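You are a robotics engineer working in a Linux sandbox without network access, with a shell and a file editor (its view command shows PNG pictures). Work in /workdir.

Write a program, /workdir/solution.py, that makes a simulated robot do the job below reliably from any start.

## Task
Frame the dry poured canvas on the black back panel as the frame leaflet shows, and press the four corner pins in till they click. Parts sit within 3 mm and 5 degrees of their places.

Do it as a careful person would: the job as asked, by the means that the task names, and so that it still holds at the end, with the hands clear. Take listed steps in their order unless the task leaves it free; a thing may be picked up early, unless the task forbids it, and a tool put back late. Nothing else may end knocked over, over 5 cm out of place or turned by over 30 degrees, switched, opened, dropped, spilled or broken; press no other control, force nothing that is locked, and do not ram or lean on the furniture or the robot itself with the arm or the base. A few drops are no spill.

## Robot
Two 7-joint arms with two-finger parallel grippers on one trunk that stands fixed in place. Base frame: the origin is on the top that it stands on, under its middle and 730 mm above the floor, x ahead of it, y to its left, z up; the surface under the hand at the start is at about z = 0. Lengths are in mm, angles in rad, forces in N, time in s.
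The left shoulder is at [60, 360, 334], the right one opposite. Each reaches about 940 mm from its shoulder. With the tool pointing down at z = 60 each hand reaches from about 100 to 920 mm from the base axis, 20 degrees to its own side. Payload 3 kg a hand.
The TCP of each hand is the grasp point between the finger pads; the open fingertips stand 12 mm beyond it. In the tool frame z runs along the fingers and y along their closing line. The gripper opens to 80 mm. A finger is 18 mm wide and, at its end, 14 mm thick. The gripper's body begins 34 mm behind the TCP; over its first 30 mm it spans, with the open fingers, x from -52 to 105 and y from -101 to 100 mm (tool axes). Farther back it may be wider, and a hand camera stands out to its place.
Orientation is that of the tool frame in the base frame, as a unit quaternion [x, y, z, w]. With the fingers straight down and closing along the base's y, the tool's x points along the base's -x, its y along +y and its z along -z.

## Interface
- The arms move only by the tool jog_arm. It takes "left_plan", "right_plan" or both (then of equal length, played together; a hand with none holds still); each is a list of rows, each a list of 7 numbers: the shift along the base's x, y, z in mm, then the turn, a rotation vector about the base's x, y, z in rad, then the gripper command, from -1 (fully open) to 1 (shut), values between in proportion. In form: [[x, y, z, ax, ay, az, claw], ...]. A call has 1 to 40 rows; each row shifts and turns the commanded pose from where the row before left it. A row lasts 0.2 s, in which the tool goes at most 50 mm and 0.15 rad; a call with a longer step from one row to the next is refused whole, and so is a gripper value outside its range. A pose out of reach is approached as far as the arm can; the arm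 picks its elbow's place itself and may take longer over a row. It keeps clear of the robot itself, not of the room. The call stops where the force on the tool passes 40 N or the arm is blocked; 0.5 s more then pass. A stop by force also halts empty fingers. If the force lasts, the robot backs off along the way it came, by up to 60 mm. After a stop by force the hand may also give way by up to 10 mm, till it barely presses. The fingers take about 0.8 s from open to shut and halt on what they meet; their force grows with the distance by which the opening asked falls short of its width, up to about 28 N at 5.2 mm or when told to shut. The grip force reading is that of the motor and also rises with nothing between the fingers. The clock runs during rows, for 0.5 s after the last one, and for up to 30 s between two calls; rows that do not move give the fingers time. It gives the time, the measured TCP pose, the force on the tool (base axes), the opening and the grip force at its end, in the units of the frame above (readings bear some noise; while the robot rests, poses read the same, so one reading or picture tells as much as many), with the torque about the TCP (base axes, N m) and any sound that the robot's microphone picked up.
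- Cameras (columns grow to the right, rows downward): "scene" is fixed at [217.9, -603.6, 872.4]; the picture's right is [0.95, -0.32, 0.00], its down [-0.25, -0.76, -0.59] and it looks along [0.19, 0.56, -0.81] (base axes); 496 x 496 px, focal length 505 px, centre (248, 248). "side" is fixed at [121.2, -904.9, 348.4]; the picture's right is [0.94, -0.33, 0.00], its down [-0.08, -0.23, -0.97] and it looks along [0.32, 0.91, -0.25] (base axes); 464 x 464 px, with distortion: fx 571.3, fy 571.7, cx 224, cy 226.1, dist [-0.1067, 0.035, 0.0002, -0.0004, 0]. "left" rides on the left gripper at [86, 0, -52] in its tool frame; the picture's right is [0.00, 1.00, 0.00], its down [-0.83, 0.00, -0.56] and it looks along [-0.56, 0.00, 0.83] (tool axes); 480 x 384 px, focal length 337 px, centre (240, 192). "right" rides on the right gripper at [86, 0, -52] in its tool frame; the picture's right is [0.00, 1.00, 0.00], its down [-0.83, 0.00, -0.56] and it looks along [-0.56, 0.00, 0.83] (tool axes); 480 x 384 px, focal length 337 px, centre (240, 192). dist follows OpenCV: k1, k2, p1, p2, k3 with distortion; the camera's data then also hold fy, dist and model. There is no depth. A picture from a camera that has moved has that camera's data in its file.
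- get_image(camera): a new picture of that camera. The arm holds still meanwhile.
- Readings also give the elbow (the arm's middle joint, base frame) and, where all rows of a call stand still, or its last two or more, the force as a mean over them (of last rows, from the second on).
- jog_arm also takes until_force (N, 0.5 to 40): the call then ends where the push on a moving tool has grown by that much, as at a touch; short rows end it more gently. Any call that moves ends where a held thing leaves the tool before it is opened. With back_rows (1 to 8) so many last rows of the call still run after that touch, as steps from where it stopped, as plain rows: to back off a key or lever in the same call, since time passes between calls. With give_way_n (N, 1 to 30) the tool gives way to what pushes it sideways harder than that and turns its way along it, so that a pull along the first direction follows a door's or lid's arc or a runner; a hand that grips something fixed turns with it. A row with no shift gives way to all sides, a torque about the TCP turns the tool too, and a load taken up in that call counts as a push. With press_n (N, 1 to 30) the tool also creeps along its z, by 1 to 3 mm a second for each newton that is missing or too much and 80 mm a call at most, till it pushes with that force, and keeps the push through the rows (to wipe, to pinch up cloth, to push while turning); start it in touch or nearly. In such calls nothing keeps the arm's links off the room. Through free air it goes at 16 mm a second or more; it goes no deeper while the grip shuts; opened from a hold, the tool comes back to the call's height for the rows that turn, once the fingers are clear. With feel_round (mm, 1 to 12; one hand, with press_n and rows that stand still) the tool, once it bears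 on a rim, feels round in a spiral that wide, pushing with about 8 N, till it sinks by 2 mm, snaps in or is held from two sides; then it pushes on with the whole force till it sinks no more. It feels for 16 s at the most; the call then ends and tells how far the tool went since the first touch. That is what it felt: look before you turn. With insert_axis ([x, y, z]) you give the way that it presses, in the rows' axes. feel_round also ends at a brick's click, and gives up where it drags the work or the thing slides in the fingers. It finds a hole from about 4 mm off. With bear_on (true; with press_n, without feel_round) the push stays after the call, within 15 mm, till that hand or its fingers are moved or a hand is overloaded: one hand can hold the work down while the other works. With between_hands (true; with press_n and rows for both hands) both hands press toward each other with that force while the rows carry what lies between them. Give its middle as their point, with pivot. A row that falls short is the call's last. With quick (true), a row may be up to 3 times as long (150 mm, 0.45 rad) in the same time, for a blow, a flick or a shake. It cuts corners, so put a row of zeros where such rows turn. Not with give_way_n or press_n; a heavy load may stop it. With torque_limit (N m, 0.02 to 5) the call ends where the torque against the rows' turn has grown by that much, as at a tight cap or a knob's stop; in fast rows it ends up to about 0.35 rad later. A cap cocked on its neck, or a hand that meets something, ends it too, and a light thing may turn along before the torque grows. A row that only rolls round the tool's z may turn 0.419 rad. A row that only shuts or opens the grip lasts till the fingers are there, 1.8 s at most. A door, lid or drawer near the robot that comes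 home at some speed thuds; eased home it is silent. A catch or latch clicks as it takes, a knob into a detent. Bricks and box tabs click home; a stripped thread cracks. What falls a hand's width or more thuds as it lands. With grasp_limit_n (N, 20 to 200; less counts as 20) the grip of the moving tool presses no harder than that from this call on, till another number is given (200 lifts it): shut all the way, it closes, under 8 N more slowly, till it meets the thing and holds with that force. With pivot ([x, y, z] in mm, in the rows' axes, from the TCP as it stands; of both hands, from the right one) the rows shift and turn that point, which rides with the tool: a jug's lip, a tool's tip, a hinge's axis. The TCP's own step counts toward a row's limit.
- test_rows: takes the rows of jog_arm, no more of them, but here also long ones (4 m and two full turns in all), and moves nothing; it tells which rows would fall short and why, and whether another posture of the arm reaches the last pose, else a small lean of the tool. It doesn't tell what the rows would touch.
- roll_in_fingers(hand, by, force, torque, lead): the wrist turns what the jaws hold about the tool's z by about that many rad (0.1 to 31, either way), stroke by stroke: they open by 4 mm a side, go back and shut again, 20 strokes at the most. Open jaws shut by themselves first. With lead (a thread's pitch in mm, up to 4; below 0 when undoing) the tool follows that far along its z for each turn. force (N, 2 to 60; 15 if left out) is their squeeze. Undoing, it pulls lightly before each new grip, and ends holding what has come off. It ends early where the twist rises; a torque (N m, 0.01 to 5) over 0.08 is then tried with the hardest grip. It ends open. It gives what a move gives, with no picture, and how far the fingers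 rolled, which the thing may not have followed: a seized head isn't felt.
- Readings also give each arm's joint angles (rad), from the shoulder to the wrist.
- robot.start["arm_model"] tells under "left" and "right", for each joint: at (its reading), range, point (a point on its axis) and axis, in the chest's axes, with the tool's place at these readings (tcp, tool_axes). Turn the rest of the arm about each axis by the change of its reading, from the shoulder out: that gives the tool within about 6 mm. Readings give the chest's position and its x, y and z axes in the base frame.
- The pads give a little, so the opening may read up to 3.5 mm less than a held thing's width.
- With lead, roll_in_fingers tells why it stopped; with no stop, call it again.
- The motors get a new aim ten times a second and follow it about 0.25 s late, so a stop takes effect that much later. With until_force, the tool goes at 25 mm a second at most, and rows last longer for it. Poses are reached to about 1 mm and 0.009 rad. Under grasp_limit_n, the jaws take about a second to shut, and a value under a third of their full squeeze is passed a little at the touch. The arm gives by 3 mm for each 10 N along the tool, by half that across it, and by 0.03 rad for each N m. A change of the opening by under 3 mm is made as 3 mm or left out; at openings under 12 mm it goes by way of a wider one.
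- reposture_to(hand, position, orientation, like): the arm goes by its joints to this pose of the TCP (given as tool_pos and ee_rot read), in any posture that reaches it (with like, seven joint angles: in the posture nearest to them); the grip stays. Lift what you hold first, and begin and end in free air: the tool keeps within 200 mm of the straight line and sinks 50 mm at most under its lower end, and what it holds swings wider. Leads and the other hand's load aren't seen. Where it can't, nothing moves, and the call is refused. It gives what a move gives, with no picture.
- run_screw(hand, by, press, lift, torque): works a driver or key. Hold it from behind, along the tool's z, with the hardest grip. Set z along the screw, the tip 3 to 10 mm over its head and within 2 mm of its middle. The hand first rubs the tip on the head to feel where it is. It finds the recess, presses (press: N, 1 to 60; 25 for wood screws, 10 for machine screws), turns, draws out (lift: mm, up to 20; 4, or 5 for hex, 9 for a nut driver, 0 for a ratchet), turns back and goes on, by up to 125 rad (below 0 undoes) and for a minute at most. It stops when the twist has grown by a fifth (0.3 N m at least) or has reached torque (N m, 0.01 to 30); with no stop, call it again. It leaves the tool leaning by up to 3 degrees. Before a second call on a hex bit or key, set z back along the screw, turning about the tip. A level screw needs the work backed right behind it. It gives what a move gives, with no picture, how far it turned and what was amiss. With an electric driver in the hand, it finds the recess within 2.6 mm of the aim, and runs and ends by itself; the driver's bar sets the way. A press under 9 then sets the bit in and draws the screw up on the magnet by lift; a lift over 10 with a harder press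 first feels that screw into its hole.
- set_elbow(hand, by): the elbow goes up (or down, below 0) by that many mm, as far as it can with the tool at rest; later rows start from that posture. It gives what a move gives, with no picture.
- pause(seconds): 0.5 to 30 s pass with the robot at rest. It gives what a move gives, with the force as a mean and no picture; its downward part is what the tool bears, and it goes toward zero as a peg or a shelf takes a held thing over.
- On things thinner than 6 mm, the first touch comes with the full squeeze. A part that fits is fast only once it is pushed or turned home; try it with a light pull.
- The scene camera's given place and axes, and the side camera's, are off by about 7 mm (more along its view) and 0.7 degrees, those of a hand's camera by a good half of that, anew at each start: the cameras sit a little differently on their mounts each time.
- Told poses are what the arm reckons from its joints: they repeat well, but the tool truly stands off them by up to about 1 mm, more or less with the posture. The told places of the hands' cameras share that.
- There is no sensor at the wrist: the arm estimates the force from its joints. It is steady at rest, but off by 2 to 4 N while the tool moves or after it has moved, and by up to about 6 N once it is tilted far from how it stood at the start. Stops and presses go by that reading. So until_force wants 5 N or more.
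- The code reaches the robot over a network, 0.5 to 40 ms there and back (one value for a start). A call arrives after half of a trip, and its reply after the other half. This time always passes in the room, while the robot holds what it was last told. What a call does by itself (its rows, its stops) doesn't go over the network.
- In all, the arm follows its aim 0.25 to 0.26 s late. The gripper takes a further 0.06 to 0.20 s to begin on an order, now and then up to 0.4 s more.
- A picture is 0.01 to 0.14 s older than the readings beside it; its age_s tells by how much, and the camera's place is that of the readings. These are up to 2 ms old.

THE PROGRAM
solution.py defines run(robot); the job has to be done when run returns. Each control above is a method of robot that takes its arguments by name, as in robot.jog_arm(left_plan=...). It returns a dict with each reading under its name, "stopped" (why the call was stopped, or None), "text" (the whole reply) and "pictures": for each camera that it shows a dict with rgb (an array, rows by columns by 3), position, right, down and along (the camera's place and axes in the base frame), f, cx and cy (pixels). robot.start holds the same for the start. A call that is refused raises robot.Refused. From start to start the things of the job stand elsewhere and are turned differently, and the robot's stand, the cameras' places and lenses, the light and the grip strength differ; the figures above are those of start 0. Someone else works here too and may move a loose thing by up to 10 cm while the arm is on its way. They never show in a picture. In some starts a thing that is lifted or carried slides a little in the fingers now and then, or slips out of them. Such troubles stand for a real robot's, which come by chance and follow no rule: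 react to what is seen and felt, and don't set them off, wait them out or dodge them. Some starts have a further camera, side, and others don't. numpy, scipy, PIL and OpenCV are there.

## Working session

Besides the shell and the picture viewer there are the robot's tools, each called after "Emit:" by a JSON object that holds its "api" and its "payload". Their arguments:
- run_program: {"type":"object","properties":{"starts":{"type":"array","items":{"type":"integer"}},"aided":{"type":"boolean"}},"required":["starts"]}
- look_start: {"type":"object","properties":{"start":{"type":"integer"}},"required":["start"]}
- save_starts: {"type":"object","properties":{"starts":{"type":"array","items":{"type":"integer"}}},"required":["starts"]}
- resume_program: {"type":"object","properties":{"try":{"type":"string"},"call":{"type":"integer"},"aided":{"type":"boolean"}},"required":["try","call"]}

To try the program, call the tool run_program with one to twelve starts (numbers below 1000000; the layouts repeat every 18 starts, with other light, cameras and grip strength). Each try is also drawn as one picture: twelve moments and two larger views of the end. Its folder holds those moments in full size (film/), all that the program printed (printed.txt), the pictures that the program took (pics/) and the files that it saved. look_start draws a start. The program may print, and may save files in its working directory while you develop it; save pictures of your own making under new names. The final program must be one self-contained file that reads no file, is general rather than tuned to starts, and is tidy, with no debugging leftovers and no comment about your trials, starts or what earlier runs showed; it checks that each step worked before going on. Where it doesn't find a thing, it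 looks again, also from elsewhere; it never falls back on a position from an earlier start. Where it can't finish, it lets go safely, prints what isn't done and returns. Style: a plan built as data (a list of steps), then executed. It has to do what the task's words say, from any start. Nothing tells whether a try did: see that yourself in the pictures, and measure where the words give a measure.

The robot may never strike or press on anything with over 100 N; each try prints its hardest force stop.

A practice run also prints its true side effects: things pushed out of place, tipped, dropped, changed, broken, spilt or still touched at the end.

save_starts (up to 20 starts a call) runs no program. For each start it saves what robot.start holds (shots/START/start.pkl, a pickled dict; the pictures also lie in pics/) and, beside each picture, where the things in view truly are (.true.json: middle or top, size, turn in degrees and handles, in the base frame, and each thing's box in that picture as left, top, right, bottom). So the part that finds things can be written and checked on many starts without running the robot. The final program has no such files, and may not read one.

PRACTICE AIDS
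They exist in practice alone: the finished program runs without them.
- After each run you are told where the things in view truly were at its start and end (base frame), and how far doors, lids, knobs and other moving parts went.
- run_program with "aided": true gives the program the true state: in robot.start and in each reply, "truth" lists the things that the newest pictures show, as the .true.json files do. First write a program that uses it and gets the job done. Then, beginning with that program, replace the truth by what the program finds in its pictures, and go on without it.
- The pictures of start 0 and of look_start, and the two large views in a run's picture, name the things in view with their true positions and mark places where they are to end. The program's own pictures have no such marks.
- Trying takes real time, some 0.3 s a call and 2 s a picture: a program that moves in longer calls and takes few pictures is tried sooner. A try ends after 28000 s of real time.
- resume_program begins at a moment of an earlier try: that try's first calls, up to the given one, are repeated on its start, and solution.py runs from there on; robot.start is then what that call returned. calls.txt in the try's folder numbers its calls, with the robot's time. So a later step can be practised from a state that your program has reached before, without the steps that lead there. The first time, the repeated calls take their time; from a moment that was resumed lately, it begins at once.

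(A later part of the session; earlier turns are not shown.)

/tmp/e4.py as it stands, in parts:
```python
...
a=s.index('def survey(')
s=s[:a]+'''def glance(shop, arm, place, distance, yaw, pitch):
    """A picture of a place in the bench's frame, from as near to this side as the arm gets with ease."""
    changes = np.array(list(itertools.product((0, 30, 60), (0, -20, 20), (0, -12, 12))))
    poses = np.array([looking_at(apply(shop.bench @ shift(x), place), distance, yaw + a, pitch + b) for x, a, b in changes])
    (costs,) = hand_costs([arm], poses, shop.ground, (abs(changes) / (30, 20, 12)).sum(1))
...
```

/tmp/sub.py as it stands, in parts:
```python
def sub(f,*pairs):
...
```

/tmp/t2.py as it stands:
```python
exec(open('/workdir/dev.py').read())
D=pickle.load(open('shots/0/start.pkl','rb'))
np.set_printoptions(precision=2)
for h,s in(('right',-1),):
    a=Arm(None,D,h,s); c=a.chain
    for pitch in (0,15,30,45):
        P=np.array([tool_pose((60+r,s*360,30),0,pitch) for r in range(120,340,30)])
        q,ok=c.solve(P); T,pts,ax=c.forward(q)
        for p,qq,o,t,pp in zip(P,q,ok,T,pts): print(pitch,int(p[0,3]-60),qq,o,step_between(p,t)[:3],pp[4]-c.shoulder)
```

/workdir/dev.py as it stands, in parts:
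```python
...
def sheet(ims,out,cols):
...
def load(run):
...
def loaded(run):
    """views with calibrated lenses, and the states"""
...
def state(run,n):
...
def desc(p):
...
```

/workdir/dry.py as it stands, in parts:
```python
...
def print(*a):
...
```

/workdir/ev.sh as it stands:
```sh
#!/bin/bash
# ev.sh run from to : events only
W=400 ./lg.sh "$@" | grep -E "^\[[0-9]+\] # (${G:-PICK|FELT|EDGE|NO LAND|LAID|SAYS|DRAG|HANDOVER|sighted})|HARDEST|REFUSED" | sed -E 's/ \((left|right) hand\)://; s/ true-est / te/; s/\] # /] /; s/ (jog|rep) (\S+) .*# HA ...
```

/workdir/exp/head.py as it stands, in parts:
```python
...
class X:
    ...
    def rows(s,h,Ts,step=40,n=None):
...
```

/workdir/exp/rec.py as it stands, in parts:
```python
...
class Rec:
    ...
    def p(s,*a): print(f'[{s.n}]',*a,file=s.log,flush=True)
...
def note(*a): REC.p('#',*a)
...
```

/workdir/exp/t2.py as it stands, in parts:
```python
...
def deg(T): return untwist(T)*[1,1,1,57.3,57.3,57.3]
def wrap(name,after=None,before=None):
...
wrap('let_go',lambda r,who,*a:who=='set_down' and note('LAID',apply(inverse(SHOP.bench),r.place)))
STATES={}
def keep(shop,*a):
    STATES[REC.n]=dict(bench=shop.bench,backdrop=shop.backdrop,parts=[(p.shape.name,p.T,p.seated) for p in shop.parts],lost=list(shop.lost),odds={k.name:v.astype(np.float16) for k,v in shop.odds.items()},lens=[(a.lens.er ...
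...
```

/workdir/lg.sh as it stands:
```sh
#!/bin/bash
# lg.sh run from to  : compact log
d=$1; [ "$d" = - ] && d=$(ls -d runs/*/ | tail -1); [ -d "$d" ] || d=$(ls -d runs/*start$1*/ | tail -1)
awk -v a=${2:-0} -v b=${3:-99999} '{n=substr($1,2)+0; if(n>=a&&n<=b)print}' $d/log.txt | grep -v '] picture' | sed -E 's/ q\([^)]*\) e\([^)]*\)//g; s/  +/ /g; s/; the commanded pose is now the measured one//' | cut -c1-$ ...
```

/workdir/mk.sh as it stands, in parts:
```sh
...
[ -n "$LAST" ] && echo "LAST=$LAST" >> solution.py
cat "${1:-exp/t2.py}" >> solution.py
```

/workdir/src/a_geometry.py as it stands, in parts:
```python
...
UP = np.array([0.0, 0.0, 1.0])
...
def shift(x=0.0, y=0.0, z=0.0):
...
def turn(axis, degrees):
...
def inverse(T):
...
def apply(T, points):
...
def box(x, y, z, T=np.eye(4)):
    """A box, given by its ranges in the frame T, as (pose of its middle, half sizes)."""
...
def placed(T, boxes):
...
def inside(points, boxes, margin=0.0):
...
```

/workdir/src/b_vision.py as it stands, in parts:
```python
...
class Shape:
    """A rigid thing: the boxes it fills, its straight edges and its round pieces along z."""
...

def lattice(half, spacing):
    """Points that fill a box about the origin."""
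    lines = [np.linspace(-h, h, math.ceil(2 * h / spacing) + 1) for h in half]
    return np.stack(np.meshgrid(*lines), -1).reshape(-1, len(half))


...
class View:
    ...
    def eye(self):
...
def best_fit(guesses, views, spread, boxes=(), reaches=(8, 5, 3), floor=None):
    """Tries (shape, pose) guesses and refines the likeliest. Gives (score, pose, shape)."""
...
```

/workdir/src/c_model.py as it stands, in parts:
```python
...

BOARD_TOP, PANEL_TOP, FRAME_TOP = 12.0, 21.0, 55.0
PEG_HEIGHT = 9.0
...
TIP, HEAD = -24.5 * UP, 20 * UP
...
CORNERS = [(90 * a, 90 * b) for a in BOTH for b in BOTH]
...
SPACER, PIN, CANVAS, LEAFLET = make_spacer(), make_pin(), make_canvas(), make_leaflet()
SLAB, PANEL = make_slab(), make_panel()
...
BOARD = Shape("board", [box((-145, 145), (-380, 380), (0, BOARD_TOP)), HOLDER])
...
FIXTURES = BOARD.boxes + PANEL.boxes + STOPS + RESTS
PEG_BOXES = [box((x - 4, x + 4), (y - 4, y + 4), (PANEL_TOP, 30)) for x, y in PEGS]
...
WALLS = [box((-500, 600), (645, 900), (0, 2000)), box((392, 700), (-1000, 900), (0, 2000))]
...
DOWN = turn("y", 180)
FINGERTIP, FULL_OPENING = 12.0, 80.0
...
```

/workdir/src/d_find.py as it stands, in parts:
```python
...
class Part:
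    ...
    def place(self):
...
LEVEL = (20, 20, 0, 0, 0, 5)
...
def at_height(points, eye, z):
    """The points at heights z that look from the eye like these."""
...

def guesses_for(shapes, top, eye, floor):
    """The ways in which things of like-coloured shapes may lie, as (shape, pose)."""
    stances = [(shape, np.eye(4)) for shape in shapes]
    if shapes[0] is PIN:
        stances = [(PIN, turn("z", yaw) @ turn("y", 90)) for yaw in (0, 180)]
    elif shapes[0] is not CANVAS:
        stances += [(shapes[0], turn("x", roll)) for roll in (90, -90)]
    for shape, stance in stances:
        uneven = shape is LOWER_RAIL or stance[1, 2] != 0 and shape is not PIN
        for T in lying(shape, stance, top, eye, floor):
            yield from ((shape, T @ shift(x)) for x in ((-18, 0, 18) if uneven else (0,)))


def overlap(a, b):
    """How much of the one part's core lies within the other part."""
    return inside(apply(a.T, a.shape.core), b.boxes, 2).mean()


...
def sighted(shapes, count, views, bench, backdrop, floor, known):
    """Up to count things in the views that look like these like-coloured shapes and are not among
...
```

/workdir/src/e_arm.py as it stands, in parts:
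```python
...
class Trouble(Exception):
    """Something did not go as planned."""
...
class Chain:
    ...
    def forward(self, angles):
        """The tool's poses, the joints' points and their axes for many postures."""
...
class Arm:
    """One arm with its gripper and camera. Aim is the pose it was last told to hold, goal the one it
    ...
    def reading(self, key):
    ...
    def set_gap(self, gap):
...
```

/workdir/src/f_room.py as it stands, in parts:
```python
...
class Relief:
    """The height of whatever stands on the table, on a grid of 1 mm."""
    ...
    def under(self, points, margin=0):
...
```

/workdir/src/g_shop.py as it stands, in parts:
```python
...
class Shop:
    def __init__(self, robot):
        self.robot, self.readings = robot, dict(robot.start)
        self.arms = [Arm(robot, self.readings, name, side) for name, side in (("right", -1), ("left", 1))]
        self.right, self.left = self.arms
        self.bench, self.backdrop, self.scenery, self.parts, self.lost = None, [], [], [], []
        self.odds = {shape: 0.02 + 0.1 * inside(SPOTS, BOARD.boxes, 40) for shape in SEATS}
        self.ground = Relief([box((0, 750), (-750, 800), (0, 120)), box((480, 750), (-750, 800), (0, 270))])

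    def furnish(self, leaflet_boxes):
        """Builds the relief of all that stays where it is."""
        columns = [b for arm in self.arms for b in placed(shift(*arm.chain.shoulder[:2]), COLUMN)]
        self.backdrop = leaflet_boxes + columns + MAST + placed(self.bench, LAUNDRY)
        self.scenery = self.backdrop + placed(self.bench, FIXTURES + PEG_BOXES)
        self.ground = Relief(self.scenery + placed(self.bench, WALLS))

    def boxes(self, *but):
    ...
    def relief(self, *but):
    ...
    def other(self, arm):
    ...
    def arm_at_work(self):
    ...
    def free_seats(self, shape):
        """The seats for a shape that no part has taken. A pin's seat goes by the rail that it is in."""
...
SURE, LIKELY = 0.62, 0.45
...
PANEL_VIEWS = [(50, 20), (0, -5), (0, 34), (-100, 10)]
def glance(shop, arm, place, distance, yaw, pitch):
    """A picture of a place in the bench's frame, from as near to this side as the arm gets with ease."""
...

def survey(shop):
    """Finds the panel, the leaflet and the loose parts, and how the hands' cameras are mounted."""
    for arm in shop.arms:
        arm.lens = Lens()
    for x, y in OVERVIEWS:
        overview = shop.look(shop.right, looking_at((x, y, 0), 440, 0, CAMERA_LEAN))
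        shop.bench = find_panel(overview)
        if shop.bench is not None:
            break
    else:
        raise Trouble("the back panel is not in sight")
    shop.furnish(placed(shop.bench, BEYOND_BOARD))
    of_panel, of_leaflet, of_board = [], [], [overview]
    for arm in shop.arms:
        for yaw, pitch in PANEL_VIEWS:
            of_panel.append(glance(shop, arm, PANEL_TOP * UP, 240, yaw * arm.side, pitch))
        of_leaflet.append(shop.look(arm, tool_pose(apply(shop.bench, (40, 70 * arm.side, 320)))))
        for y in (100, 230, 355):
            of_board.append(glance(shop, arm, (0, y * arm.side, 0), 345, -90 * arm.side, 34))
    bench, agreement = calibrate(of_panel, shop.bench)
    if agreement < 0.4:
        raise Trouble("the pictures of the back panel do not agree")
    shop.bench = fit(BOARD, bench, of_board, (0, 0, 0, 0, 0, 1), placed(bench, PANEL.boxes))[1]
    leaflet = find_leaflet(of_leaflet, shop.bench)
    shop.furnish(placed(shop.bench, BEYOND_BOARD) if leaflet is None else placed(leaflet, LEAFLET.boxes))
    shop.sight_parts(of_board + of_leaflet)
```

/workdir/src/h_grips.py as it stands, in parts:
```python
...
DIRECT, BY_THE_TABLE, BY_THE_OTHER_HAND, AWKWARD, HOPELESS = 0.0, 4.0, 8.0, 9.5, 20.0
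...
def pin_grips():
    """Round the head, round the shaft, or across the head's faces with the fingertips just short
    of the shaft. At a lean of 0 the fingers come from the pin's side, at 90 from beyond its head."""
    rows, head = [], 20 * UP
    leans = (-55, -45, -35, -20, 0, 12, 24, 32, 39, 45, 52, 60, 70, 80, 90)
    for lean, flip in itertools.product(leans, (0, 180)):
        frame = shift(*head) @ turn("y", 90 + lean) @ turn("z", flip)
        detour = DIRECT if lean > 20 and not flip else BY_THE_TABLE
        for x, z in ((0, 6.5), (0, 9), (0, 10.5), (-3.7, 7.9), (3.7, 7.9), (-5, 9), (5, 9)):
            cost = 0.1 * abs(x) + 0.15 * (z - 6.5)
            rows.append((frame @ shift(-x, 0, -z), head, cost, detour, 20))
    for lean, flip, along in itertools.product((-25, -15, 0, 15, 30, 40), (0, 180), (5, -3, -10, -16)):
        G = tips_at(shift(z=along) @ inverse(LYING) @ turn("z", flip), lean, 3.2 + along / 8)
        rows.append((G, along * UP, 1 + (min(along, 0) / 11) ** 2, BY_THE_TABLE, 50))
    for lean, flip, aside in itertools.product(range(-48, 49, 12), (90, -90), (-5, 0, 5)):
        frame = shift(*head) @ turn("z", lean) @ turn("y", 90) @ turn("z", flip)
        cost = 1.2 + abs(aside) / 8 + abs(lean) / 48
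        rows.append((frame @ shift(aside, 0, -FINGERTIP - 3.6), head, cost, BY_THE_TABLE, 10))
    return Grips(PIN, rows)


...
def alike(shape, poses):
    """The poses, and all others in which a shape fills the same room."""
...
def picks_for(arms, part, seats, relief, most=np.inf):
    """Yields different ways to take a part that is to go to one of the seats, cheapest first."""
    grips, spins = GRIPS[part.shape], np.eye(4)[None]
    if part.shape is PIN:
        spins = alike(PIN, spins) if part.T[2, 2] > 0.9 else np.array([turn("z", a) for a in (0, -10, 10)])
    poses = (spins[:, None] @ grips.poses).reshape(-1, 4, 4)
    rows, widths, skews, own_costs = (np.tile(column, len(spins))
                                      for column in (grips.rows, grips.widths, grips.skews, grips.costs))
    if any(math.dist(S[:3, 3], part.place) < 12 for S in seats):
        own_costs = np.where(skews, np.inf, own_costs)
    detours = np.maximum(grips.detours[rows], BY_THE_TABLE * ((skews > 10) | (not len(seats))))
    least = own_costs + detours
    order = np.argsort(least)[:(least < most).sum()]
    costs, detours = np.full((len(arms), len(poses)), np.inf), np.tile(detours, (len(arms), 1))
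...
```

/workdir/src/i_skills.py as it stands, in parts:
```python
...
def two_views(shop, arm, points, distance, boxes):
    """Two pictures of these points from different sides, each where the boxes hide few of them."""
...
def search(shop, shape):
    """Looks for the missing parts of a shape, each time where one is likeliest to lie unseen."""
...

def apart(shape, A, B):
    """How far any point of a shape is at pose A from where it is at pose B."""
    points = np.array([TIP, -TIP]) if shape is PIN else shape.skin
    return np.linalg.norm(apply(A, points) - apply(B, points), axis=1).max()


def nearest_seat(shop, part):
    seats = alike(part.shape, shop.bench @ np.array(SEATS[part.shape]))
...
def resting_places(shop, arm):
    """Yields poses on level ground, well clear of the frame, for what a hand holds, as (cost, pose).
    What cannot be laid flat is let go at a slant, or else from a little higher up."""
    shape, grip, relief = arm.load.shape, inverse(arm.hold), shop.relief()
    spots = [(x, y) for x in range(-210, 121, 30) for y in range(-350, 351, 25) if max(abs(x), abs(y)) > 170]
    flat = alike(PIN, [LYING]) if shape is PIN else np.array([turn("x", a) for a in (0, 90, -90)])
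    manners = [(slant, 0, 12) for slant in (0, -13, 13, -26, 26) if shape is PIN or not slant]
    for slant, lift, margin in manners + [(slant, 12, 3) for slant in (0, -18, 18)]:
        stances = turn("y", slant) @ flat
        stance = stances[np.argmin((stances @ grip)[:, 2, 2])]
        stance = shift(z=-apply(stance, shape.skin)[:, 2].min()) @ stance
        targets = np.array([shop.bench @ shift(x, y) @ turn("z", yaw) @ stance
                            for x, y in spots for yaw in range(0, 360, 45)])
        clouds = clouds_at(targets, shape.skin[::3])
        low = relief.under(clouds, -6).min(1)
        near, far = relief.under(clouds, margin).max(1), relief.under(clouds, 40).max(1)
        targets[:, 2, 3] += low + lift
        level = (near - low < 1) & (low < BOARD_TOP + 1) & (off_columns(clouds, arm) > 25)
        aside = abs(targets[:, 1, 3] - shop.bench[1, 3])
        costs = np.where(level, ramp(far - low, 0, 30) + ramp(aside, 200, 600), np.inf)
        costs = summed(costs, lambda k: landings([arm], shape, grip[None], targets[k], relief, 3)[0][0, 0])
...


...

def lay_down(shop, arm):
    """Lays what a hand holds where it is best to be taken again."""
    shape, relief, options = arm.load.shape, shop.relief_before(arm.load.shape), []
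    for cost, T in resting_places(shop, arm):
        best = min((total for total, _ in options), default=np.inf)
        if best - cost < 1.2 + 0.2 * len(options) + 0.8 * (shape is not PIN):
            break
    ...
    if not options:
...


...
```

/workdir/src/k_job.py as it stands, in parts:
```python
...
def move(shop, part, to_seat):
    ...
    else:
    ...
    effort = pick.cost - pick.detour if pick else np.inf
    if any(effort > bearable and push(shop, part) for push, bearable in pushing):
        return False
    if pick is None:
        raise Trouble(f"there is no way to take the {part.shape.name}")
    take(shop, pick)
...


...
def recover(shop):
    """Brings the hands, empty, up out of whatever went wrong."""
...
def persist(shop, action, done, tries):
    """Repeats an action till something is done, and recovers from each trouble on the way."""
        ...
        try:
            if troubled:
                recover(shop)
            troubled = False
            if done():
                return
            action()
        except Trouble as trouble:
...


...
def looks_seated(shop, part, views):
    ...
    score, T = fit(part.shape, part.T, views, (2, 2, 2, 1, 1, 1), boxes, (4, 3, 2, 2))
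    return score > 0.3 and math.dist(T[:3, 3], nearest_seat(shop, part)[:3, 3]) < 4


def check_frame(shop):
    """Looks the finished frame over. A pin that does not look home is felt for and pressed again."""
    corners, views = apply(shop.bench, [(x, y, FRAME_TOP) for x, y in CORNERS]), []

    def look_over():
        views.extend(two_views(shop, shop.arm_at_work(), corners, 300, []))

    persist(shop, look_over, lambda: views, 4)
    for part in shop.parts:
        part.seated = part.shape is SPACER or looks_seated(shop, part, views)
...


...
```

```bash
cd /workdir; cat > /tmp/t/v2.py <<'EOF'
exec(open('/workdir/dev.py').read())
for r in sys.argv[1:]:
  V,S=loaded(int(r)); last={}
  for n in sorted(V):
    for t in V[n].truth:
        if t['name'] in('back panel','framing board','frame leaflet'):
            c=np.r_[t['centre'],t['yaw']]
            if t['name'] not in last or abs(c-last[t['name']]).max()>1.5: print(r,n,V[n].tag[-25:],t['name'],c); last[t['name']]=c
EOF
./py /tmp/t/v2.py 429; ./lg.sh 429 866 925 | grep -v 'test ' | cut -c1-200
```

```text
429 6 take_stock/survey back panel [353. -52.  21. -90.]
429 6 take_stock/survey framing board [353. -52.  28. -90.]
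429 6 take_stock/survey frame leaflet [ 611. -137.  133.  -90.]
429 945 look_at_load/look_at_load framing board [340. -55.  28. -91.]
429 945 look_at_load/look_at_load back panel [340. -55.  21. -92.]
[866] jog inspect/close_views/two_views/pass_to t=1196 L1 p(285.7 -405.2 99.9) F(0.2 1.4 1.8) w79.7 
[867] # inspect pin 0.86 [-0.1 0.1 0.1 0. -0. -0. ] true-est [-0.4 0.2 0.1] tilt 65 at [ -81.5 -385.7 11.9] misfit 313.4
[868] # DRAG sweep [ -81.5 -385.7 11.9]
[868] # DRAG swept False
[870] # DRAG slide shove pin [ -81.5 -385.7 11.9] [ 8. 44.] left [ -97.8 -396.3 17.6] z [-0.1 -0.3 -0.9] y [-1. 0.2 0. ]
[871] jog shove/slide/set_gap t=1203 L3 p(285.7 -405.2 99.8) F(0.1 1.4 1.9) w0.0 
[872] rep shove/slide/pass_to/swing t=1208 L0 p(257.7 -444.6 74.2) F(-2.0 1.5 3.4) w0.0 
[873] jog shove/slide/pass_to t=1208 L1 p(257.9 -444.6 74.7) F(-1.8 0.8 3.6) w0.0 
[874] jog shove/slide/pass_to t=1209 L1 p(258.3 -445.1 48.9) F(-2.2 1.5 0.8) w0.0 
[876] jog shove/slide t=1210 L2 p(258.2 -444.7 42.9) F(-1.2 1.7 2.1) w0.0 
[877] jog shove/slide/touch {'until_force': 6} t=1213 L10 p(258.3 -444.9 29.0) F(-2.0 1.9 2.7) w0.0 
[878] jog shove/slide/touch {'until_force': 15} t=1216 L15 p(267.5 -402.6 35.8) F(0.7 -4.5 10.3) w0.0 
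[879] jog shove/slide t=1218 L4 p(267.2 -402.1 55.7) F(-0.9 1.8 0.6) w0.0 
[881] jog shove/slide/find_again/two_views/pass_to t=1220 L1 p(267.9 -402.3 80.9) F(0.1 -0.1 1.3) w80.0 
[882] rep shove/slide/find_again/two_views/pass_to/swing t=1224 L0 p(281.7 -380.8 97.8) F(0.1 0.8 2.0) w80.0 
[883] rep shove/slide/find_again/two_views/pass_to/swing t=1228 L0 p(299.0 -373.2 150.9) F(-0.3 1.5 -0.7) w80.0 
[884] jog shove/slide/find_again/two_views/pass_to t=1229 L1 p(299.0 -373.3 151.0) F(-0.3 1.5 -0.4) w80.0 
[887] rep shove/slide/find_again/two_views/pass_to/swing t=1234 L0 p(291.5 -332.6 134.3) F(-0.8 1.4 0.7) w80.0 
[888] jog shove/slide/find_again/two_views/pass_to t=1234 L1 p(292.5 -332.9 134.3) F(-0.6 1.2 0.4) w80.0 
[889] # sighted pin 0.88 [ -78.3 -352.3 17.1] up 0.12
[889] # STATE pin cpu 245 real 1044
[891] jog inspect/close_views/two_views/pass_to t=1240 L3 p(290.1 -370.4 102.5) F(0.2 1.4 3.1) w80.0 
[894] rep inspect/close_views/two_views/pass_to/swing t=1245 L0 p(288.8 -386.2 106.1) F(-1.7 1.7 2.5) w80.0 
[895] jog inspect/close_views/two_views/pass_to t=1246 L1 p(288.7 -386.2 106.5) F(-1.4 2.1 2.8) w80.0 
[896] # inspect pin 0.86 [-0.4 -0.1 0.1 -0.6 -0.4 0.1] true-est [-0.6 0.8 -0.5] tilt 83 at [ -78.2 -352.2 17.5] misfit 282.9
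[897] # PICK pin [ -78.2 -352.2 17.5] L6.9(l0E k0 d4.0)
[898] jog take/set_gap t=1251 L3 p(288.8 -386.2 106.4) F(-1.2 2.2 2.8) w24.6 
[899] rep take/pass_to/swing t=1257 L0 p(270.2 -387.0 62.1) F(0.1 1.7 2.5) w24.6 
[900] jog take/pass_to t=1257 L1 p(270.1 -386.9 62.1) F(0.1 1.7 2.2) w24.6 
[901] # last_look pin 0.83 [-0. -0. -0.1 0.7 0. -0. ] true-est [-0.7 0.9 -0.5] tilt 83
[902] jog take t=1258 L3 p(270.7 -386.6 45.4) F(-1.7 2.2 1.6) w24.6 
[903] jog take/touch {'until_force': 8} t=1260 L4 p(270.6 -386.6 34.7) F(-0.9 2.6 3.4) w24.6 
[904] jog take/set_gap t=1261 L3 p(270.6 -386.6 34.7) F(-1.0 2.4 3.5) w7.8 
[905] jog take/touch {'until_force': 18} t=1263 L4 p(270.6 -386.4 46.0) F(-1.4 1.7 1.3) w7.8 
[906] jog take t=1264 L4 p(270.7 -386.7 71.1) F(-2.2 1.6 1.1) w7.8 
[907] # look_at_load pin 0.59 [ 0.1 -0.4 -1.3 -0.6 0.6 0. ] true-est [-0.4 0.5 0.4] tilt 83
[913] rep lay_down/set_down/pass_to/swing t=1272 L0 p(457.5 -137.2 120.4) F(-1.9 1.7 2.0) w7.8 
[914] rep lay_down/set_down/pass_to/swing t=1273 L0 p(470.7 -83.1 127.7) F(-0.2 3.8 0.9) w0.0 stopped (left hand): the held thing left the tool
[914] # SAYS Trying again: the left arm stopped short (stopped (left hand): the held thing left the tool).
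[914] # STATE pin cpu 259 real 1076
[915] jog search/two_views/make_way/park/pass_to t=1274 L1 p(468.6 -84.6 151.7) F(-0.5 3.3 0.2) w0.0 
[916] rep search/two_views/make_way/park/pass_to/swing t=1278 L0 p(480.2 400.6 600.5) F(-1.6 2.3 1.5) w0.0 
[917] jog search/two_views/make_way/park/pass_to t=1279 L1 p(479.6 399.3 599.3) F(-1.2 1.7 0.7) w0.0 
[919] rep search/two_views/pass_to/swing t=1282 R0 p(464.6 -102.1 211.9) F(0.6 -3.5 -0.8) w0.0 
[920] jog search/two_views/pass_to t=1283 R1 p(464.5 -102.2 212.5) F(0.0 -3.3 -0.9) w79.6 
[923] rep search/two_views/pass_to/swing t=1286 R0 p(447.1 -206.1 177.3) F(-1.3 -1.7 -1.9) w79.6 
[924] jog search/two_views/pass_to t=1287 R1 p(448.2 -205.1 177.3) F(-1.0 -2.1 -1.7) w79.6 
[925] # sighted pin 0.85 [114.1 -95.1 17.8] up 0.11
```

```bash
cd /workdir; ./lg.sh 429 926 960 | grep -v 'test ' | cut -c1-230; cat > /tmp/t/v3.py <<'EOF'
exec(open('/workdir/dev.py').read())
V,S=loaded(429)
ims=[]
for n in sorted(V):
    if 925<=n<=945:
        im=V[n].rgb.astype(np.uint8)[::-1,::-1].copy(); cv2.putText(im,str(n),(3,15),0,.5,(255,0,0),1); ims.append(im)
sheet(ims[-6:],'/workdir/v/a.png',3)
EOF
rm -f v/a.png; ./py /tmp/t/v3.py
```

```text
[927] jog inspect/close_views/two_views/pass_to t=1291 R2 p(453.9 -212.5 136.1) F(-1.2 -2.4 -1.3) w79.6 
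[930] rep inspect/close_views/two_views/pass_to/swing t=1293 R0 p(468.2 -142.6 109.2) F(-0.2 -3.3 -0.5) w79.6 
[931] jog inspect/close_views/two_views/pass_to t=1294 R1 p(467.4 -142.5 109.5) F(-0.1 -3.4 -0.8) w79.6 
[932] # inspect pin 0.74 [ 0.2 0. 0.1 -0.2 -0.6 0. ] true-est [-0.7 -0.2 0.4] tilt 83 at [114. -95. 17.6] misfit 49.7
[933] # DRAG sweep [114. -95. 17.6]
[933] # DRAG swept False
[933] # DRAG no shove
[933] # PICK pin [114. -95. 17.6] R12.3(l7fs k50 d4.0)
[934] jog take/set_gap t=1297 R3 p(467.4 -142.6 109.4) F(-0.2 -3.4 -0.7) w57.6 
[935] jog take/pass_to t=1298 R1 p(467.4 -142.5 134.9) F(0.0 -2.4 -1.8) w57.6 
[936] rep take/pass_to/swing t=1302 R0 p(472.0 -156.4 109.1) F(-0.7 -2.0 -1.6) w57.6 
[937] jog take/pass_to t=1303 R1 p(472.1 -156.4 107.8) F(-0.5 -2.1 -1.6) w57.6 
[938] jog take/pass_to t=1304 R2 p(471.6 -155.7 58.7) F(-0.4 -1.4 -1.0) w57.6 
[940] jog take t=1304 R2 p(471.8 -155.7 42.3) F(0.0 -1.7 1.2) w57.6 
[941] jog take/touch {'until_force': 8} t=1306 R6 p(471.7 -155.9 26.6) F(0.0 -3.7 1.6) w57.6 
[942] jog take/set_gap t=1309 R3 p(473.9 -155.6 28.4) F(5.1 -3.5 3.1) w4.6 
[943] jog take/touch {'until_force': 18} t=1310 R4 p(474.1 -156.4 38.4) F(5.1 -4.3 -1.8) w4.6 
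[944] jog take t=1311 R4 p(472.0 -155.6 62.6) F(2.1 -2.7 -0.7) w4.6 
[945] # look_at_load pin 0.06 [0. 0. 0. 0. 0. 0.] true-est [-3.2 0.2 2.5] tilt 70
[951] jog lay_down/set_down/pass_to t=1318 R4 p(471.6 -156.4 113.0) F(0.2 -3.4 -1.2) w4.4 
[952] rep lay_down/set_down/pass_to/swing t=1323 R0 p(345.4 141.6 96.3) F(1.5 -4.0 -1.1) w4.4 
[953] jog lay_down/set_down/pass_to t=1324 R1 p(344.4 142.0 96.1) F(1.1 -4.3 -1.0) w4.4 
[954] jog lay_down/set_down/pass_to t=1325 R4 p(344.9 142.1 46.4) F(0.2 -1.2 -2.0) w4.4 
[955] # look_at_load pin 0.22 [ 1. 0. 0.6 -0.5 -0.9 0. ] true-est [3.1 1.3 2.5] tilt 76
[956] jog lay_down/set_down t=1327 R3 p(343.6 141.4 33.6) F(0.0 -1.3 -0.7) w4.4 
[957] jog lay_down/set_down/touch {'until_force': 6} t=1328 R4 p(344.1 141.5 27.9) F(-0.2 -1.9 2.5) w4.4 
[958] jog lay_down/set_down/let_go/set_gap t=1329 R3 p(343.9 141.3 26.5) F(-0.9 -2.1 -0.5) w12.5 
[959] jog lay_down/set_down/let_go t=1331 R4 p(344.1 141.4 53.7) F(0.7 -3.5 -1.7) w12.4 
[959] # LAID [ -0.3 200.1 17.9]
[959] # STATE pin cpu 272 real 1122
[960] rep inspect/close_views/two_views/make_way/park/pass_to/swing t=1334 R0 p(581.2 -103.9 341.5) F(-0.4 -2.0 -2.0) w12.4 
```

View /workdir/v/a.png

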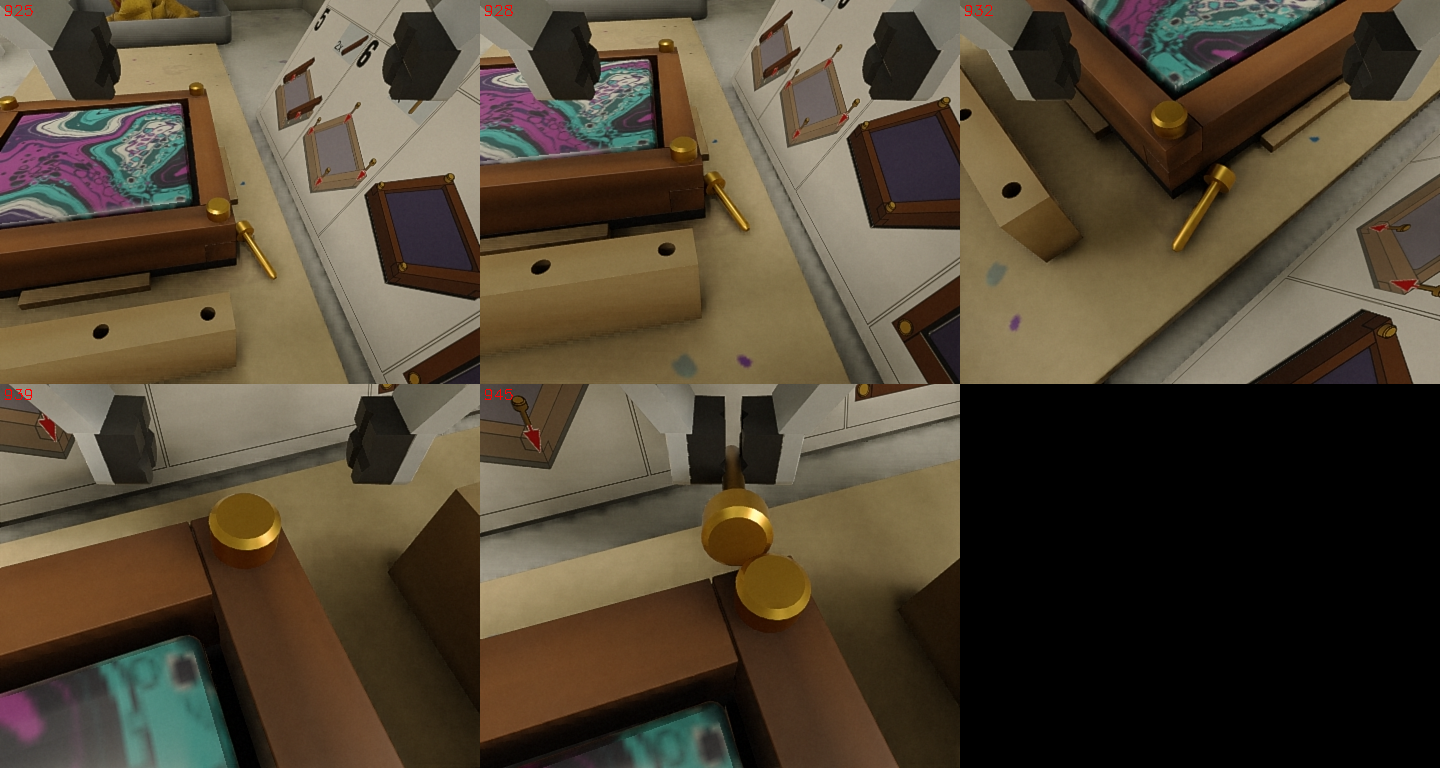

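```bash
cd /workdir; cat > /tmp/t/s1.py <<'EOF'
import glob,re,collections,pickle,numpy as np
tot=collections.defaultdict(lambda:[0,0,0,0]); 
for d in sorted(glob.glob('/workdir/runs/0[34]*_start*')):
    if int(d.split('/')[-1][:3])<37: continue
    try: L=open(d+'/log.txt').read().split('\n')
    except: continue
    picks=[]; 
    for l in L:
        m=re.search(r'# PICK (\w+ ?\w*) \[.*\] [LR][\d.]+\((\S+) k(\d+)',l)
        if m:
            k=m.group(1).strip(); g=m.group(2)
            k=('pin '+('E' if 'E' in g else 's' if 's' in g else 'head')) if k=='pin' else k
            picks.append([k,0])
        if 'SAYS' in l and 'left the tool' in l and picks: picks[-1][1]=1
    ns=sum(p[1] for p in picks)
    for k,s in picks:
        j=2*(ns-s>0); tot[k][j]+=1; tot[k][j+1]+=s
    mv=''
    try:
        D=pickle.load(open(d+'/out.pkl','rb')); P=[np.r_[t['centre'],t['yaw']] for v in D['views'] for t in (v['truth'] or []) if t['name']=='framing board']
        if abs(P[-1]-P[0]).max()>0: mv=str(P[-1]-P[0])
    except Exception as e: mv='?'
    if ns or mv: print(d.split('/')[-1],len(picks),[k for k,s in picks if s],mv)
for k,v in tot.items(): print(k,'no other slip in run: %d picks %d slips; other slips: %d picks %d slips'%tuple(v))
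EOF
python3 /tmp/t/s1.py
```

```text
037_start183 19 ['pin E', 'lower rail'] 
040_start376 12 ['pin head'] 
041_start196 0 [] ?
042_start383 16 ['pin head'] 
042_start386 3 ['spacer'] 
042_start387 13 ['pin head'] 
043_start398 19 ['spacer', 'pin head', 'upper rail'] 
043_start409 14 ['upper rail'] 
043_start413 16 ['pin head', 'pin head'] 
044_start414 14 ['pin E'] 
044_start421 17 ['pin head'] 
045_start419 18 ['pin E', 'pin E', 'pin head', 'pin s'] 
045_start429 25 ['pin s', 'pin E', 'upper rail', 'pin E', 'pin head'] [-13.  -3.   0.  -1.]
045_start430 16 ['lower rail', 'pin head'] 
spacer no other slip in run: 61 picks 1 slips; other slips: 29 picks 1 slips
pin E no other slip in run: 47 picks 1 slips; other slips: 20 picks 5 slips
pin head no other slip in run: 113 picks 4 slips; other slips: 79 picks 6 slips
lower rail no other slip in run: 55 picks 0 slips; other slips: 30 picks 2 slips
pin s no other slip in run: 15 picks 0 slips; other slips: 7 picks 2 slips
upper rail no other slip in run: 44 picks 1 slips; other slips: 30 picks 2 slips
```

```bash
cd /workdir; cp -r src /tmp/src_045; cat > /tmp/t/e3.py <<'EOF'
from sub import sub
sub('src/b_vision.py','''def lattice(half, spacing):
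''','''def joined(name, members):
    """One shape with the boxes and the straight edges of several (shape, pose) members."""
    whole = Shape(name, [b for shape, T in members for b in placed(T, shape.boxes)])
    whole.edges = np.concatenate([shape.edges @ T[:3, :3].T + np.outer((1, 0, 0, 0), T[:3, 3])
                                  for shape, T in members])
    return whole


def lattice(half, spacing):
''')
sub('src/d_find.py','''def guesses_for(shapes, top, eye, floor):
''','''def headstands(top, eye, floor):
    """The poses in which a pin may stand on its head, if it looks from the eye like the rectangle."""
    for x in (-20, -10, 0, 10, 20):
        head = apply(top, (x, 0, 0))
        for _ in range(2):
            head = at_height(head, eye, floor.under(head) + 4.5)
        yield shift(*head + HEAD) @ DOWN


def guesses_for(shapes, top, eye, floor):
''','''        stances = [(PIN, turn("z", yaw) @ turn("y", 90)) for yaw in (0, 180)]
''','''        stances = [(PIN, turn("z", yaw) @ turn("y", 90)) for yaw in (0, 180)]
        yield from ((PIN, T) for T in headstands(top, eye, floor))
''')
sub('src/g_shop.py','''        self.ground = Relief([box((0, 750), (-750, 800), (0, 120)), box((480, 750), (-750, 800), (0, 270))])
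''','''        self.room = Relief([box((0, 750), (-750, 800), (0, 120)), box((480, 750), (-750, 800), (0, 270))])
        self.ground = self.room
''','''        """Builds the relief of all that stays where it is."""
''','''        """Builds the relief of the room round the board, and that of the ground with the board on it."""
''','''        self.scenery = self.backdrop + placed(self.bench, FIXTURES + PEG_BOXES)
        self.ground = Relief(self.scenery + placed(self.bench, WALLS))
''','''        self.room = Relief(self.backdrop + placed(self.bench, WALLS))
        self.put_board(self.bench)

    def put_board(self, bench):
        """Takes note of where the board is now, with all that lies on it."""
        for part in self.parts:
            local = inverse(self.bench) @ part.T
            if inside(local[:3, 3] * (1, 1, 0), BOARD.boxes, 1):
                part.T = bench @ local
        fixtures = placed(bench, FIXTURES + PEG_BOXES)
        self.bench, self.scenery, self.ground = bench, self.backdrop + fixtures, Relief(fixtures, self.room)
''','''def survey(shop):
''','''def panel_views(shop, arm):
    arm.gap = FULL_OPENING
    return [glance(shop, arm, PANEL_TOP * UP, 240, yaw * arm.side, pitch) for yaw, pitch in PANEL_VIEWS]


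def follow_board(shop, views):
    """Measures whether the board, which lies loose on the table, has been nudged."""
    seated = [(part.shape, inverse(shop.bench) @ part.T) for part in shop.parts if part.seated]
    whole = joined("board", [(BOARD, np.eye(4)), (SLAB, np.eye(4)), *seated])
    guesses = [(whole, shop.bench @ shift(x, y)) for x, y in lattice((28, 28), 14)]
    boxes = shop.backdrop + shop.boxes(*(part for part in shop.parts if part.seated))
    score, bench, _ = best_fit(guesses, views, LEVEL, boxes, (12, 8, 5, 3))
    if score > LIKELY and np.linalg.norm(apply(bench, SLAB.skin) - apply(shop.bench, SLAB.skin), axis=1).max() > 2.5:
        shop.put_board(bench)


def survey(shop):
''','''        for yaw, pitch in PANEL_VIEWS:
            of_panel.append(glance(shop, arm, PANEL_TOP * UP, 240, yaw * arm.side, pitch))
''','''        of_panel += panel_views(shop, arm)
''')
sub('src/h_grips.py','''    """Round the head, round the shaft, or across the head's faces with the fingertips just short
    of the shaft. At a lean of 0 the fingers come from the pin's side, at 90 from beyond its head."""
''','''    """Round the head, round the shaft from the side or from beyond the tip, or across the head's faces
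    with the fingertips just short of the shaft. At a lean of 0 the fingers come from the pin's side,
    at 90 from beyond its head."""
''','''    for lean, flip, aside in itertools.product(range(-48, 49, 12), (90, -90), (-5, 0, 5)):
''','''    for lean, flip, along in itertools.product((-90, -75, -60), (0, 180), (-8, -17)):
        frame = shift(z=along) @ turn("y", 90 + lean) @ turn("z", flip)
        rows.append((frame @ shift(z=-6.5), along * UP, 1.5 - along / 17, BY_THE_TABLE, 0))
    for lean, flip, aside in itertools.product(range(-48, 49, 12), (90, -90), (-5, 0, 5)):
''','''        spins = alike(PIN, spins) if part.T[2, 2] > 0.9 else np.array([turn("z", a) for a in (0, -10, 10)])
''','''        standing = abs(part.T[2, 2]) > 0.9
        spins = alike(PIN, spins) if standing else np.array([turn("z", a) for a in (0, -10, 10)])
''')
sub('src/i_skills.py','for slant in (0, -13, 13, -26, 26) if','for slant in (0, -13, 13, -26, 26, 52) if')
EOF
./py /tmp/t/e3.py
cat > /tmp/t/v4.py <<'EOF'
exec(open('/workdir/dev.py').read())
V,S=loaded(419); shop=state(419,908)
ns=[n for n in sorted(V) if n>908]
for a,b in list(zip(ns[::2],ns[1::2]))[:9]:
    t=time.time(); r=sighted([PIN],1,[V[a],V[b]],shop.bench,shop.backdrop,shop.relief(),shop.parts)
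    print(a,b,[(round(s,2),p.place.round(1),p.T[2,2].round(2)) for s,p in r],'%.1f s'%(time.time()-t))
    if r and r[0][0]>.62: pin=r[0][1]
shop.parts.append(pin)
for p in itertools.islice(picks_for(shop.arms,pin,shop.free_seats(PIN),shop.relief(pin)),5): print(desc(p),(pin.T@p.grip)[:3,2:].T.round(2).tolist())
p=next(picks_for(shop.arms,pin,shop.free_seats(PIN),shop.relief(pin)))
p.arm.load,p.arm.hold=pin,inverse(p.square)
t=time.time(); R=list(resting_places(shop,p.arm)); print(len(R),time.time()-t); 
for c,T in sorted(R,key=lambda r:r[0])[:4]+R[:2]: print('%.1f'%c,T[:3,3],T[2,2].round(2),(T@p.square)[:3,2].round(2).tolist())
EOF
./py /tmp/t/v4.py
```

```text
914 918 [(0.79, array([508.3,  45.7,  23.9]), np.float64(-1.0))] 1.8 s
926 930 [(0.32, array([458.9,   8.6,  39.7]), np.float64(0.68))] 3.0 s
937 941 [] 7.3 s
945 949 [] 5.3 s
957 961 [] 2.5 s
966 970 [] 2.4 s
974 978 [(0.86, array([508.1,  46.5,  24.2]), np.float64(-1.0))] 2.3 s
982 987 [] 0.9 s
995 999 [] 6.9 s
R6.4(l-75fs k0 d4.0) [[0.24, -0.06, -0.97], [506.64, 46.8, 38.49]]
L6.5(l-90s k0 d4.0) [[-0.01, 0.01, -1.0], [508.39, 46.28, 47.68]]
L6.5(l-75fs k0 d4.0) [[0.24, 0.08, -0.97], [506.76, 45.85, 47.48]]
R6.6(l-90s k0 d4.0) [[-0.01, 0.01, -1.0], [508.39, 46.28, 47.68]]
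R6.6(l-75fs k0 d4.0) [[0.25, 0.01, -0.97], [506.71, 46.28, 47.48]]
38 2.958463430404663
4.2 [142.6 -76.7  22.1] -0.71 [-0.5, 0.0, -0.87]
4.3 [472.8 123.   34.1] -0.71 [0.35, -0.35, -0.87]
4.3 [412.8 123.1  34.1] -0.71 [0.35, -0.35, -0.87]
4.3 [352.8 123.1  34.1] -0.71 [-0.35, -0.35, -0.87]
5.5 [262.8 123.2  26.7] -0.33 [0.83, -0.0, -0.56]
5.5 [262.8 148.2  26.7] -0.33 [0.83, -0.0, -0.56]
```

```bash
cd /workdir; cat > /tmp/t/e4.py <<'EOF'
from sub import sub
sub('src/g_shop.py','''def follow_board(shop, views):
    """Measures whether the board, which lies loose on the table, has been nudged."""
    seated = [(part.shape, inverse(shop.bench) @ part.T) for part in shop.parts if part.seated]
    whole = joined("board", [(BOARD, np.eye(4)), (SLAB, np.eye(4)), *seated])
    guesses = [(whole, shop.bench @ shift(x, y)) for x, y in lattice((28, 28), 14)]
    boxes = shop.backdrop + shop.boxes(*(part for part in shop.parts if part.seated))
    score, bench, _ = best_fit(guesses, views, LEVEL, boxes, (12, 8, 5, 3))
    if score > LIKELY and np.linalg.norm(apply(bench, SLAB.skin) - apply(shop.bench, SLAB.skin), axis=1).max() > 2.5:
        shop.put_board(bench)
''','''def follow_board(shop):
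    """Measures whether the board, which lies loose on the table, has been nudged. Gives the views."""
    views, seated = panel_views(shop, shop.arm_at_work()), [part for part in shop.parts if part.seated]
    members = [(BOARD, shop.bench), (SLAB, shop.bench), *((part.shape, part.T) for part in seated)]
    whole = joined("board", [(shape, inverse(shop.bench) @ T) for shape, T in members])
    guesses = [(whole, shop.bench @ shift(x, y)) for x, y in lattice((28, 28), 14)]
    score, bench, _ = best_fit(guesses, views, LEVEL, shop.backdrop + shop.boxes(*seated), (12, 8, 5, 3))
    if score > LIKELY and apart(SLAB, bench, shop.bench) > 2.5:
        shop.put_board(bench)
    return views
''')
APART='''def apart(shape, A, B):
    """How far any point of a shape is at pose A from where it is at pose B."""
    points = np.array([TIP, -TIP]) if shape is PIN else shape.skin
    return np.linalg.norm(apply(A, points) - apply(B, points), axis=1).max()


'''
sub('src/i_skills.py',APART,'')
sub('src/d_find.py','def overlap(a, b):',APART+'def overlap(a, b):')
sub('src/k_job.py','''    if any(effort > bearable and push(shop, part) for push, bearable in pushing):
        return False
''','''    if any(effort > bearable and push(shop, part) for push, bearable in pushing):
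        follow_board(shop)
        return False
''','''        lay_down(shop, arm)
    return True
''','''        lay_down(shop, arm)
        if not np.allclose(pick.grip, pick.square):
            follow_board(shop)
    return True
''','''            if troubled:
                recover(shop)
''','''            if troubled:
                recover(shop)
            if troubled and shop.parts:
                with contextlib.suppress(Trouble):
                    follow_board(shop)
''','''math.dist(T[:3, 3], nearest_seat(shop, part)[:3, 3]) < 4''','''math.dist(T[:3, 3], nearest_seat(shop, part)[:3, 3]) < 6''',
'''    corners, views = apply(shop.bench, [(x, y, FRAME_TOP) for x, y in CORNERS]), []

    def look_over():
        views.extend(two_views(shop, shop.arm_at_work(), corners, 300, []))

    persist(shop, look_over, lambda: views, 4)
''','''    views = []
    persist(shop, lambda: views.extend(follow_board(shop)), lambda: views, 4)
''')
sub('src/c_model.py','BOARD_TOP, PANEL_TOP, FRAME_TOP = 12.0, 21.0, 55.0','BOARD_TOP, PANEL_TOP = 12.0, 21.0')
sub('exp/t2.py',"STATES={}\n","""def _bf(r,who,*a,**k):
    if who=='follow_board':
        tr=[t for v in REC.views[-4:] for t in (v['truth'] or []) if t['name']=='back panel']
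        note('BOARD %.2f'%r[0],deg(inverse(SHOP.bench)@r[1])[[0,1,5]],'apart %.1f'%apart(SLAB,r[1],SHOP.bench),'true-est',tr and np.array(tr[-1]['centre'][:2])-r[1][:2,3])
wrap('best_fit',_bf)
_pass=Arm.pass_to; DROPS=[]
def pass_to(arm,goal,angles):
    rng=np.random.default_rng([REC.n,int(abs(REC.start['left_tool_pos'][0])*10)])
    if arm.load and not SHOP.other(arm).load and len(DROPS)<globals().get('MAXD',0) and rng.random()<globals().get('PD',0.14):
        q0=arm.reading('joint angles'); q=q0+rng.uniform(.1,.9)*(angles-q0)
        _pass(arm,arm.chain.forward(q[None])[0][0],q); DROPS.append(REC.n)
        note('DRAG devdrop',arm.load.shape.name,apply(inverse(SHOP.bench),(arm.T@arm.hold)[:3,3]))
        arm.set_gap(arm.opening+14); arm.set_gap(0)
        raise Trouble('dev drop')
    _pass(arm,goal,angles)
Arm.pass_to=pass_to
STATES={}
""")
EOF
./py /tmp/t/e4.py; grep -n FRAME_TOP src/*; awk 'length>110{print FILENAME":"FNR": "$0}' src/*.py; cat > exp/t3.py <<'EOF'
MAXD=4; PD=0.16; TROUBLES=18
EOF
cat exp/t2.py >> exp/t3.py; ls runs | tail -7; G='STATE' ./ev.sh 429 900 1000
```

```text
044_start425
045_start419
045_start423
045_start426
045_start428
045_start429
045_start430
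[914] STATE pin cpu 259 real 1076
[959] STATE pin cpu 272 real 1122
```

```bash
cd /workdir; ./mk.sh exp/t2.py runs/045_start429 959
```

```text
(no output)
```

Emit:
{"api": "resume_program", "payload": {"try": "045_start429", "call": 959, "aided": true}}

```text
start 429: the program ran to its end; ended at 1627 s after 185 calls; force stops 0; side effects: none; picture: runs/046_start429/film.png
truly, at the start (base frame, mm): canvas spacer middle [293.0, -332.0, 25.0], turned -90.0 degrees; canvas spacer middle [238.0, -332.0, 25.0], turned -90.0 degrees; dry poured canvas middle [413.0, -332.0, 51.0], turned -90.0 degrees; lower frame rail middle [373.0, 122.0, 29.0], turned -1.0 degrees; upper frame rail middle [353.0, 171.0, 29.0], turned 0.0 degrees; lower frame rail middle [353.0, 229.0, 29.0], turned 0.0 degrees; upper frame rail middle [353.0, 287.0, 29.0], turned 0.0 degrees; corner pin middle [273.0, -438.0, 12.0], turned -88.0 degrees; corner pin middle [223.0, -172.0, 17.0], turned 148.0 degrees; corner pin middle [170.0, -319.0, 5.0], turned -17.0 degrees; corner pin middle [489.0, -87.0, 17.0], turned -26.0 degrees; frame leaflet middle [611.0, -137.0, 133.0], turned -90.0 degrees; back panel middle [353.0, -52.0, 21.0], turned -90.0 degrees; framing board middle [353.0, -52.0, 28.0], turned -90.0 degrees; folded purple paint shirt middle [339.0, -557.0, 31.0], turned -89.0 degrees; folded teal paint shirt middle [338.0, -565.0, 10.0], turned -91.0 degrees
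truly, at the end (base frame, mm): canvas spacer middle [379.0, -56.0, 34.0], turned -92.0 degrees; canvas spacer middle [301.0, -54.0, 34.0], turned 89.0 degrees; dry poured canvas middle [339.0, -55.0, 46.0], turned -91.0 degrees; lower frame rail middle [430.0, -58.0, 38.0], turned 88.0 degrees; upper frame rail middle [343.0, 35.0, 38.0], turned -2.0 degrees; lower frame rail middle [250.0, -53.0, 38.0], turned 88.0 degrees; upper frame rail middle [337.0, -145.0, 38.0], turned 178.0 degrees; corner pin middle [247.0, -142.0, 39.0], turned 73.0 degrees; corner pin middle [253.0, 38.0, 40.0], turned 44.0 degrees; corner pin middle [427.0, -148.0, 40.0], turned -152.0 degrees; corner pin middle [433.0, 32.0, 40.0], turned -46.0 degrees
The canvas is framed.
```

```bash
cd /workdir; G='BOARD|looks_seated|SAYS|FELT|PICK|LAID' W=170 ./ev.sh runs/046_start429 | grep -v REFUSED; ./mk.sh exp/t2.py runs/045_start419 908
```

```text
[14] PICK pin [ 1.9 202.2 17.5] L1.4(l39 k0 d0.5)
[55] FELT pin False [40.4, 40.5, 40.3, 40.6, 40.4, 40.3, 40.4, 40.4, 40.2, 40.2, 40.3, 40.2] end [ 2.7 -5.1 40.2] depth 30.0
[86] FELT pin False [40.3, 40.1, 40.2, 40.2, 40.1, 40.2, 40.3, 40.2, 40.1, 40.2, 40.0, 40.1] end [ 2.5 -5.1 40.1] depth 30.0
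[88] SAYS Trying again: the pin does not go into its seat.
[107] LAID [-89.6 174.9 17.5]
[120] BOARD 0.66 [-12.9 -3.3 -1.7] apart 17.0 te[-0.4 0.6]
[133] PICK pin [-81.7 177.3 17.2] R2.9(l52 k0 d1.1)
[154] FELT pin True [] end [ 0.5 0. 29.1] depth 30.0
[182] BOARD 0.73 [-0.1 -0.2 0. ] apart 0.3 te[-0.3 0.8]
[182] looks_seated canvas 0.80 [-0.4 0.8 -0.4 0.6 0.4 0.2] te[-1.2 0.9 0.9] tilt 0
[182] looks_seated upper rail 0.79 [-1.2 -0.4 -0.3 -0.7 0. 0.2] te[0.4 0.1 0.3] tilt 0
[182] looks_seated lower rail 0.88 [ 0.2 0.4 -0.5 -0.4 0. -0.5] te[-0.5 -0.6 0.5] tilt 0
[182] looks_seated lower rail 0.87 [ 0.5 0.4 -0.6 -0.2 0. -0.1] te[-0.1 0.4 0.6] tilt 0
[182] looks_seated pin 0.82 [-0.4 0.3 -0.5 0.2 0.1 0. ] te[-0.8 -0.5 0.4] tilt 0
[182] looks_seated pin 0.78 [-0.2 0.3 -1.1 -0.2 0. 0. ] te[ 0.6 -0.4 0.9] tilt 0
[182] looks_seated pin 0.73 [-0.2 -0.2 -0.7 0.3 0. 0. ] te[0.5 1.6 0.6] tilt 0
[182] looks_seated upper rail 0.76 [-1.6 -0.4 -0.7 -0.4 -0. 0.6] te[-0.8 0.7 0.7] tilt 0
[182] looks_seated pin 0.91 [-0.1 0.3 -0.2 0.1 -0. 0. ] te[-1.1 1.1 -0.8] tilt 0
[185] SAYS The canvas is framed.
```

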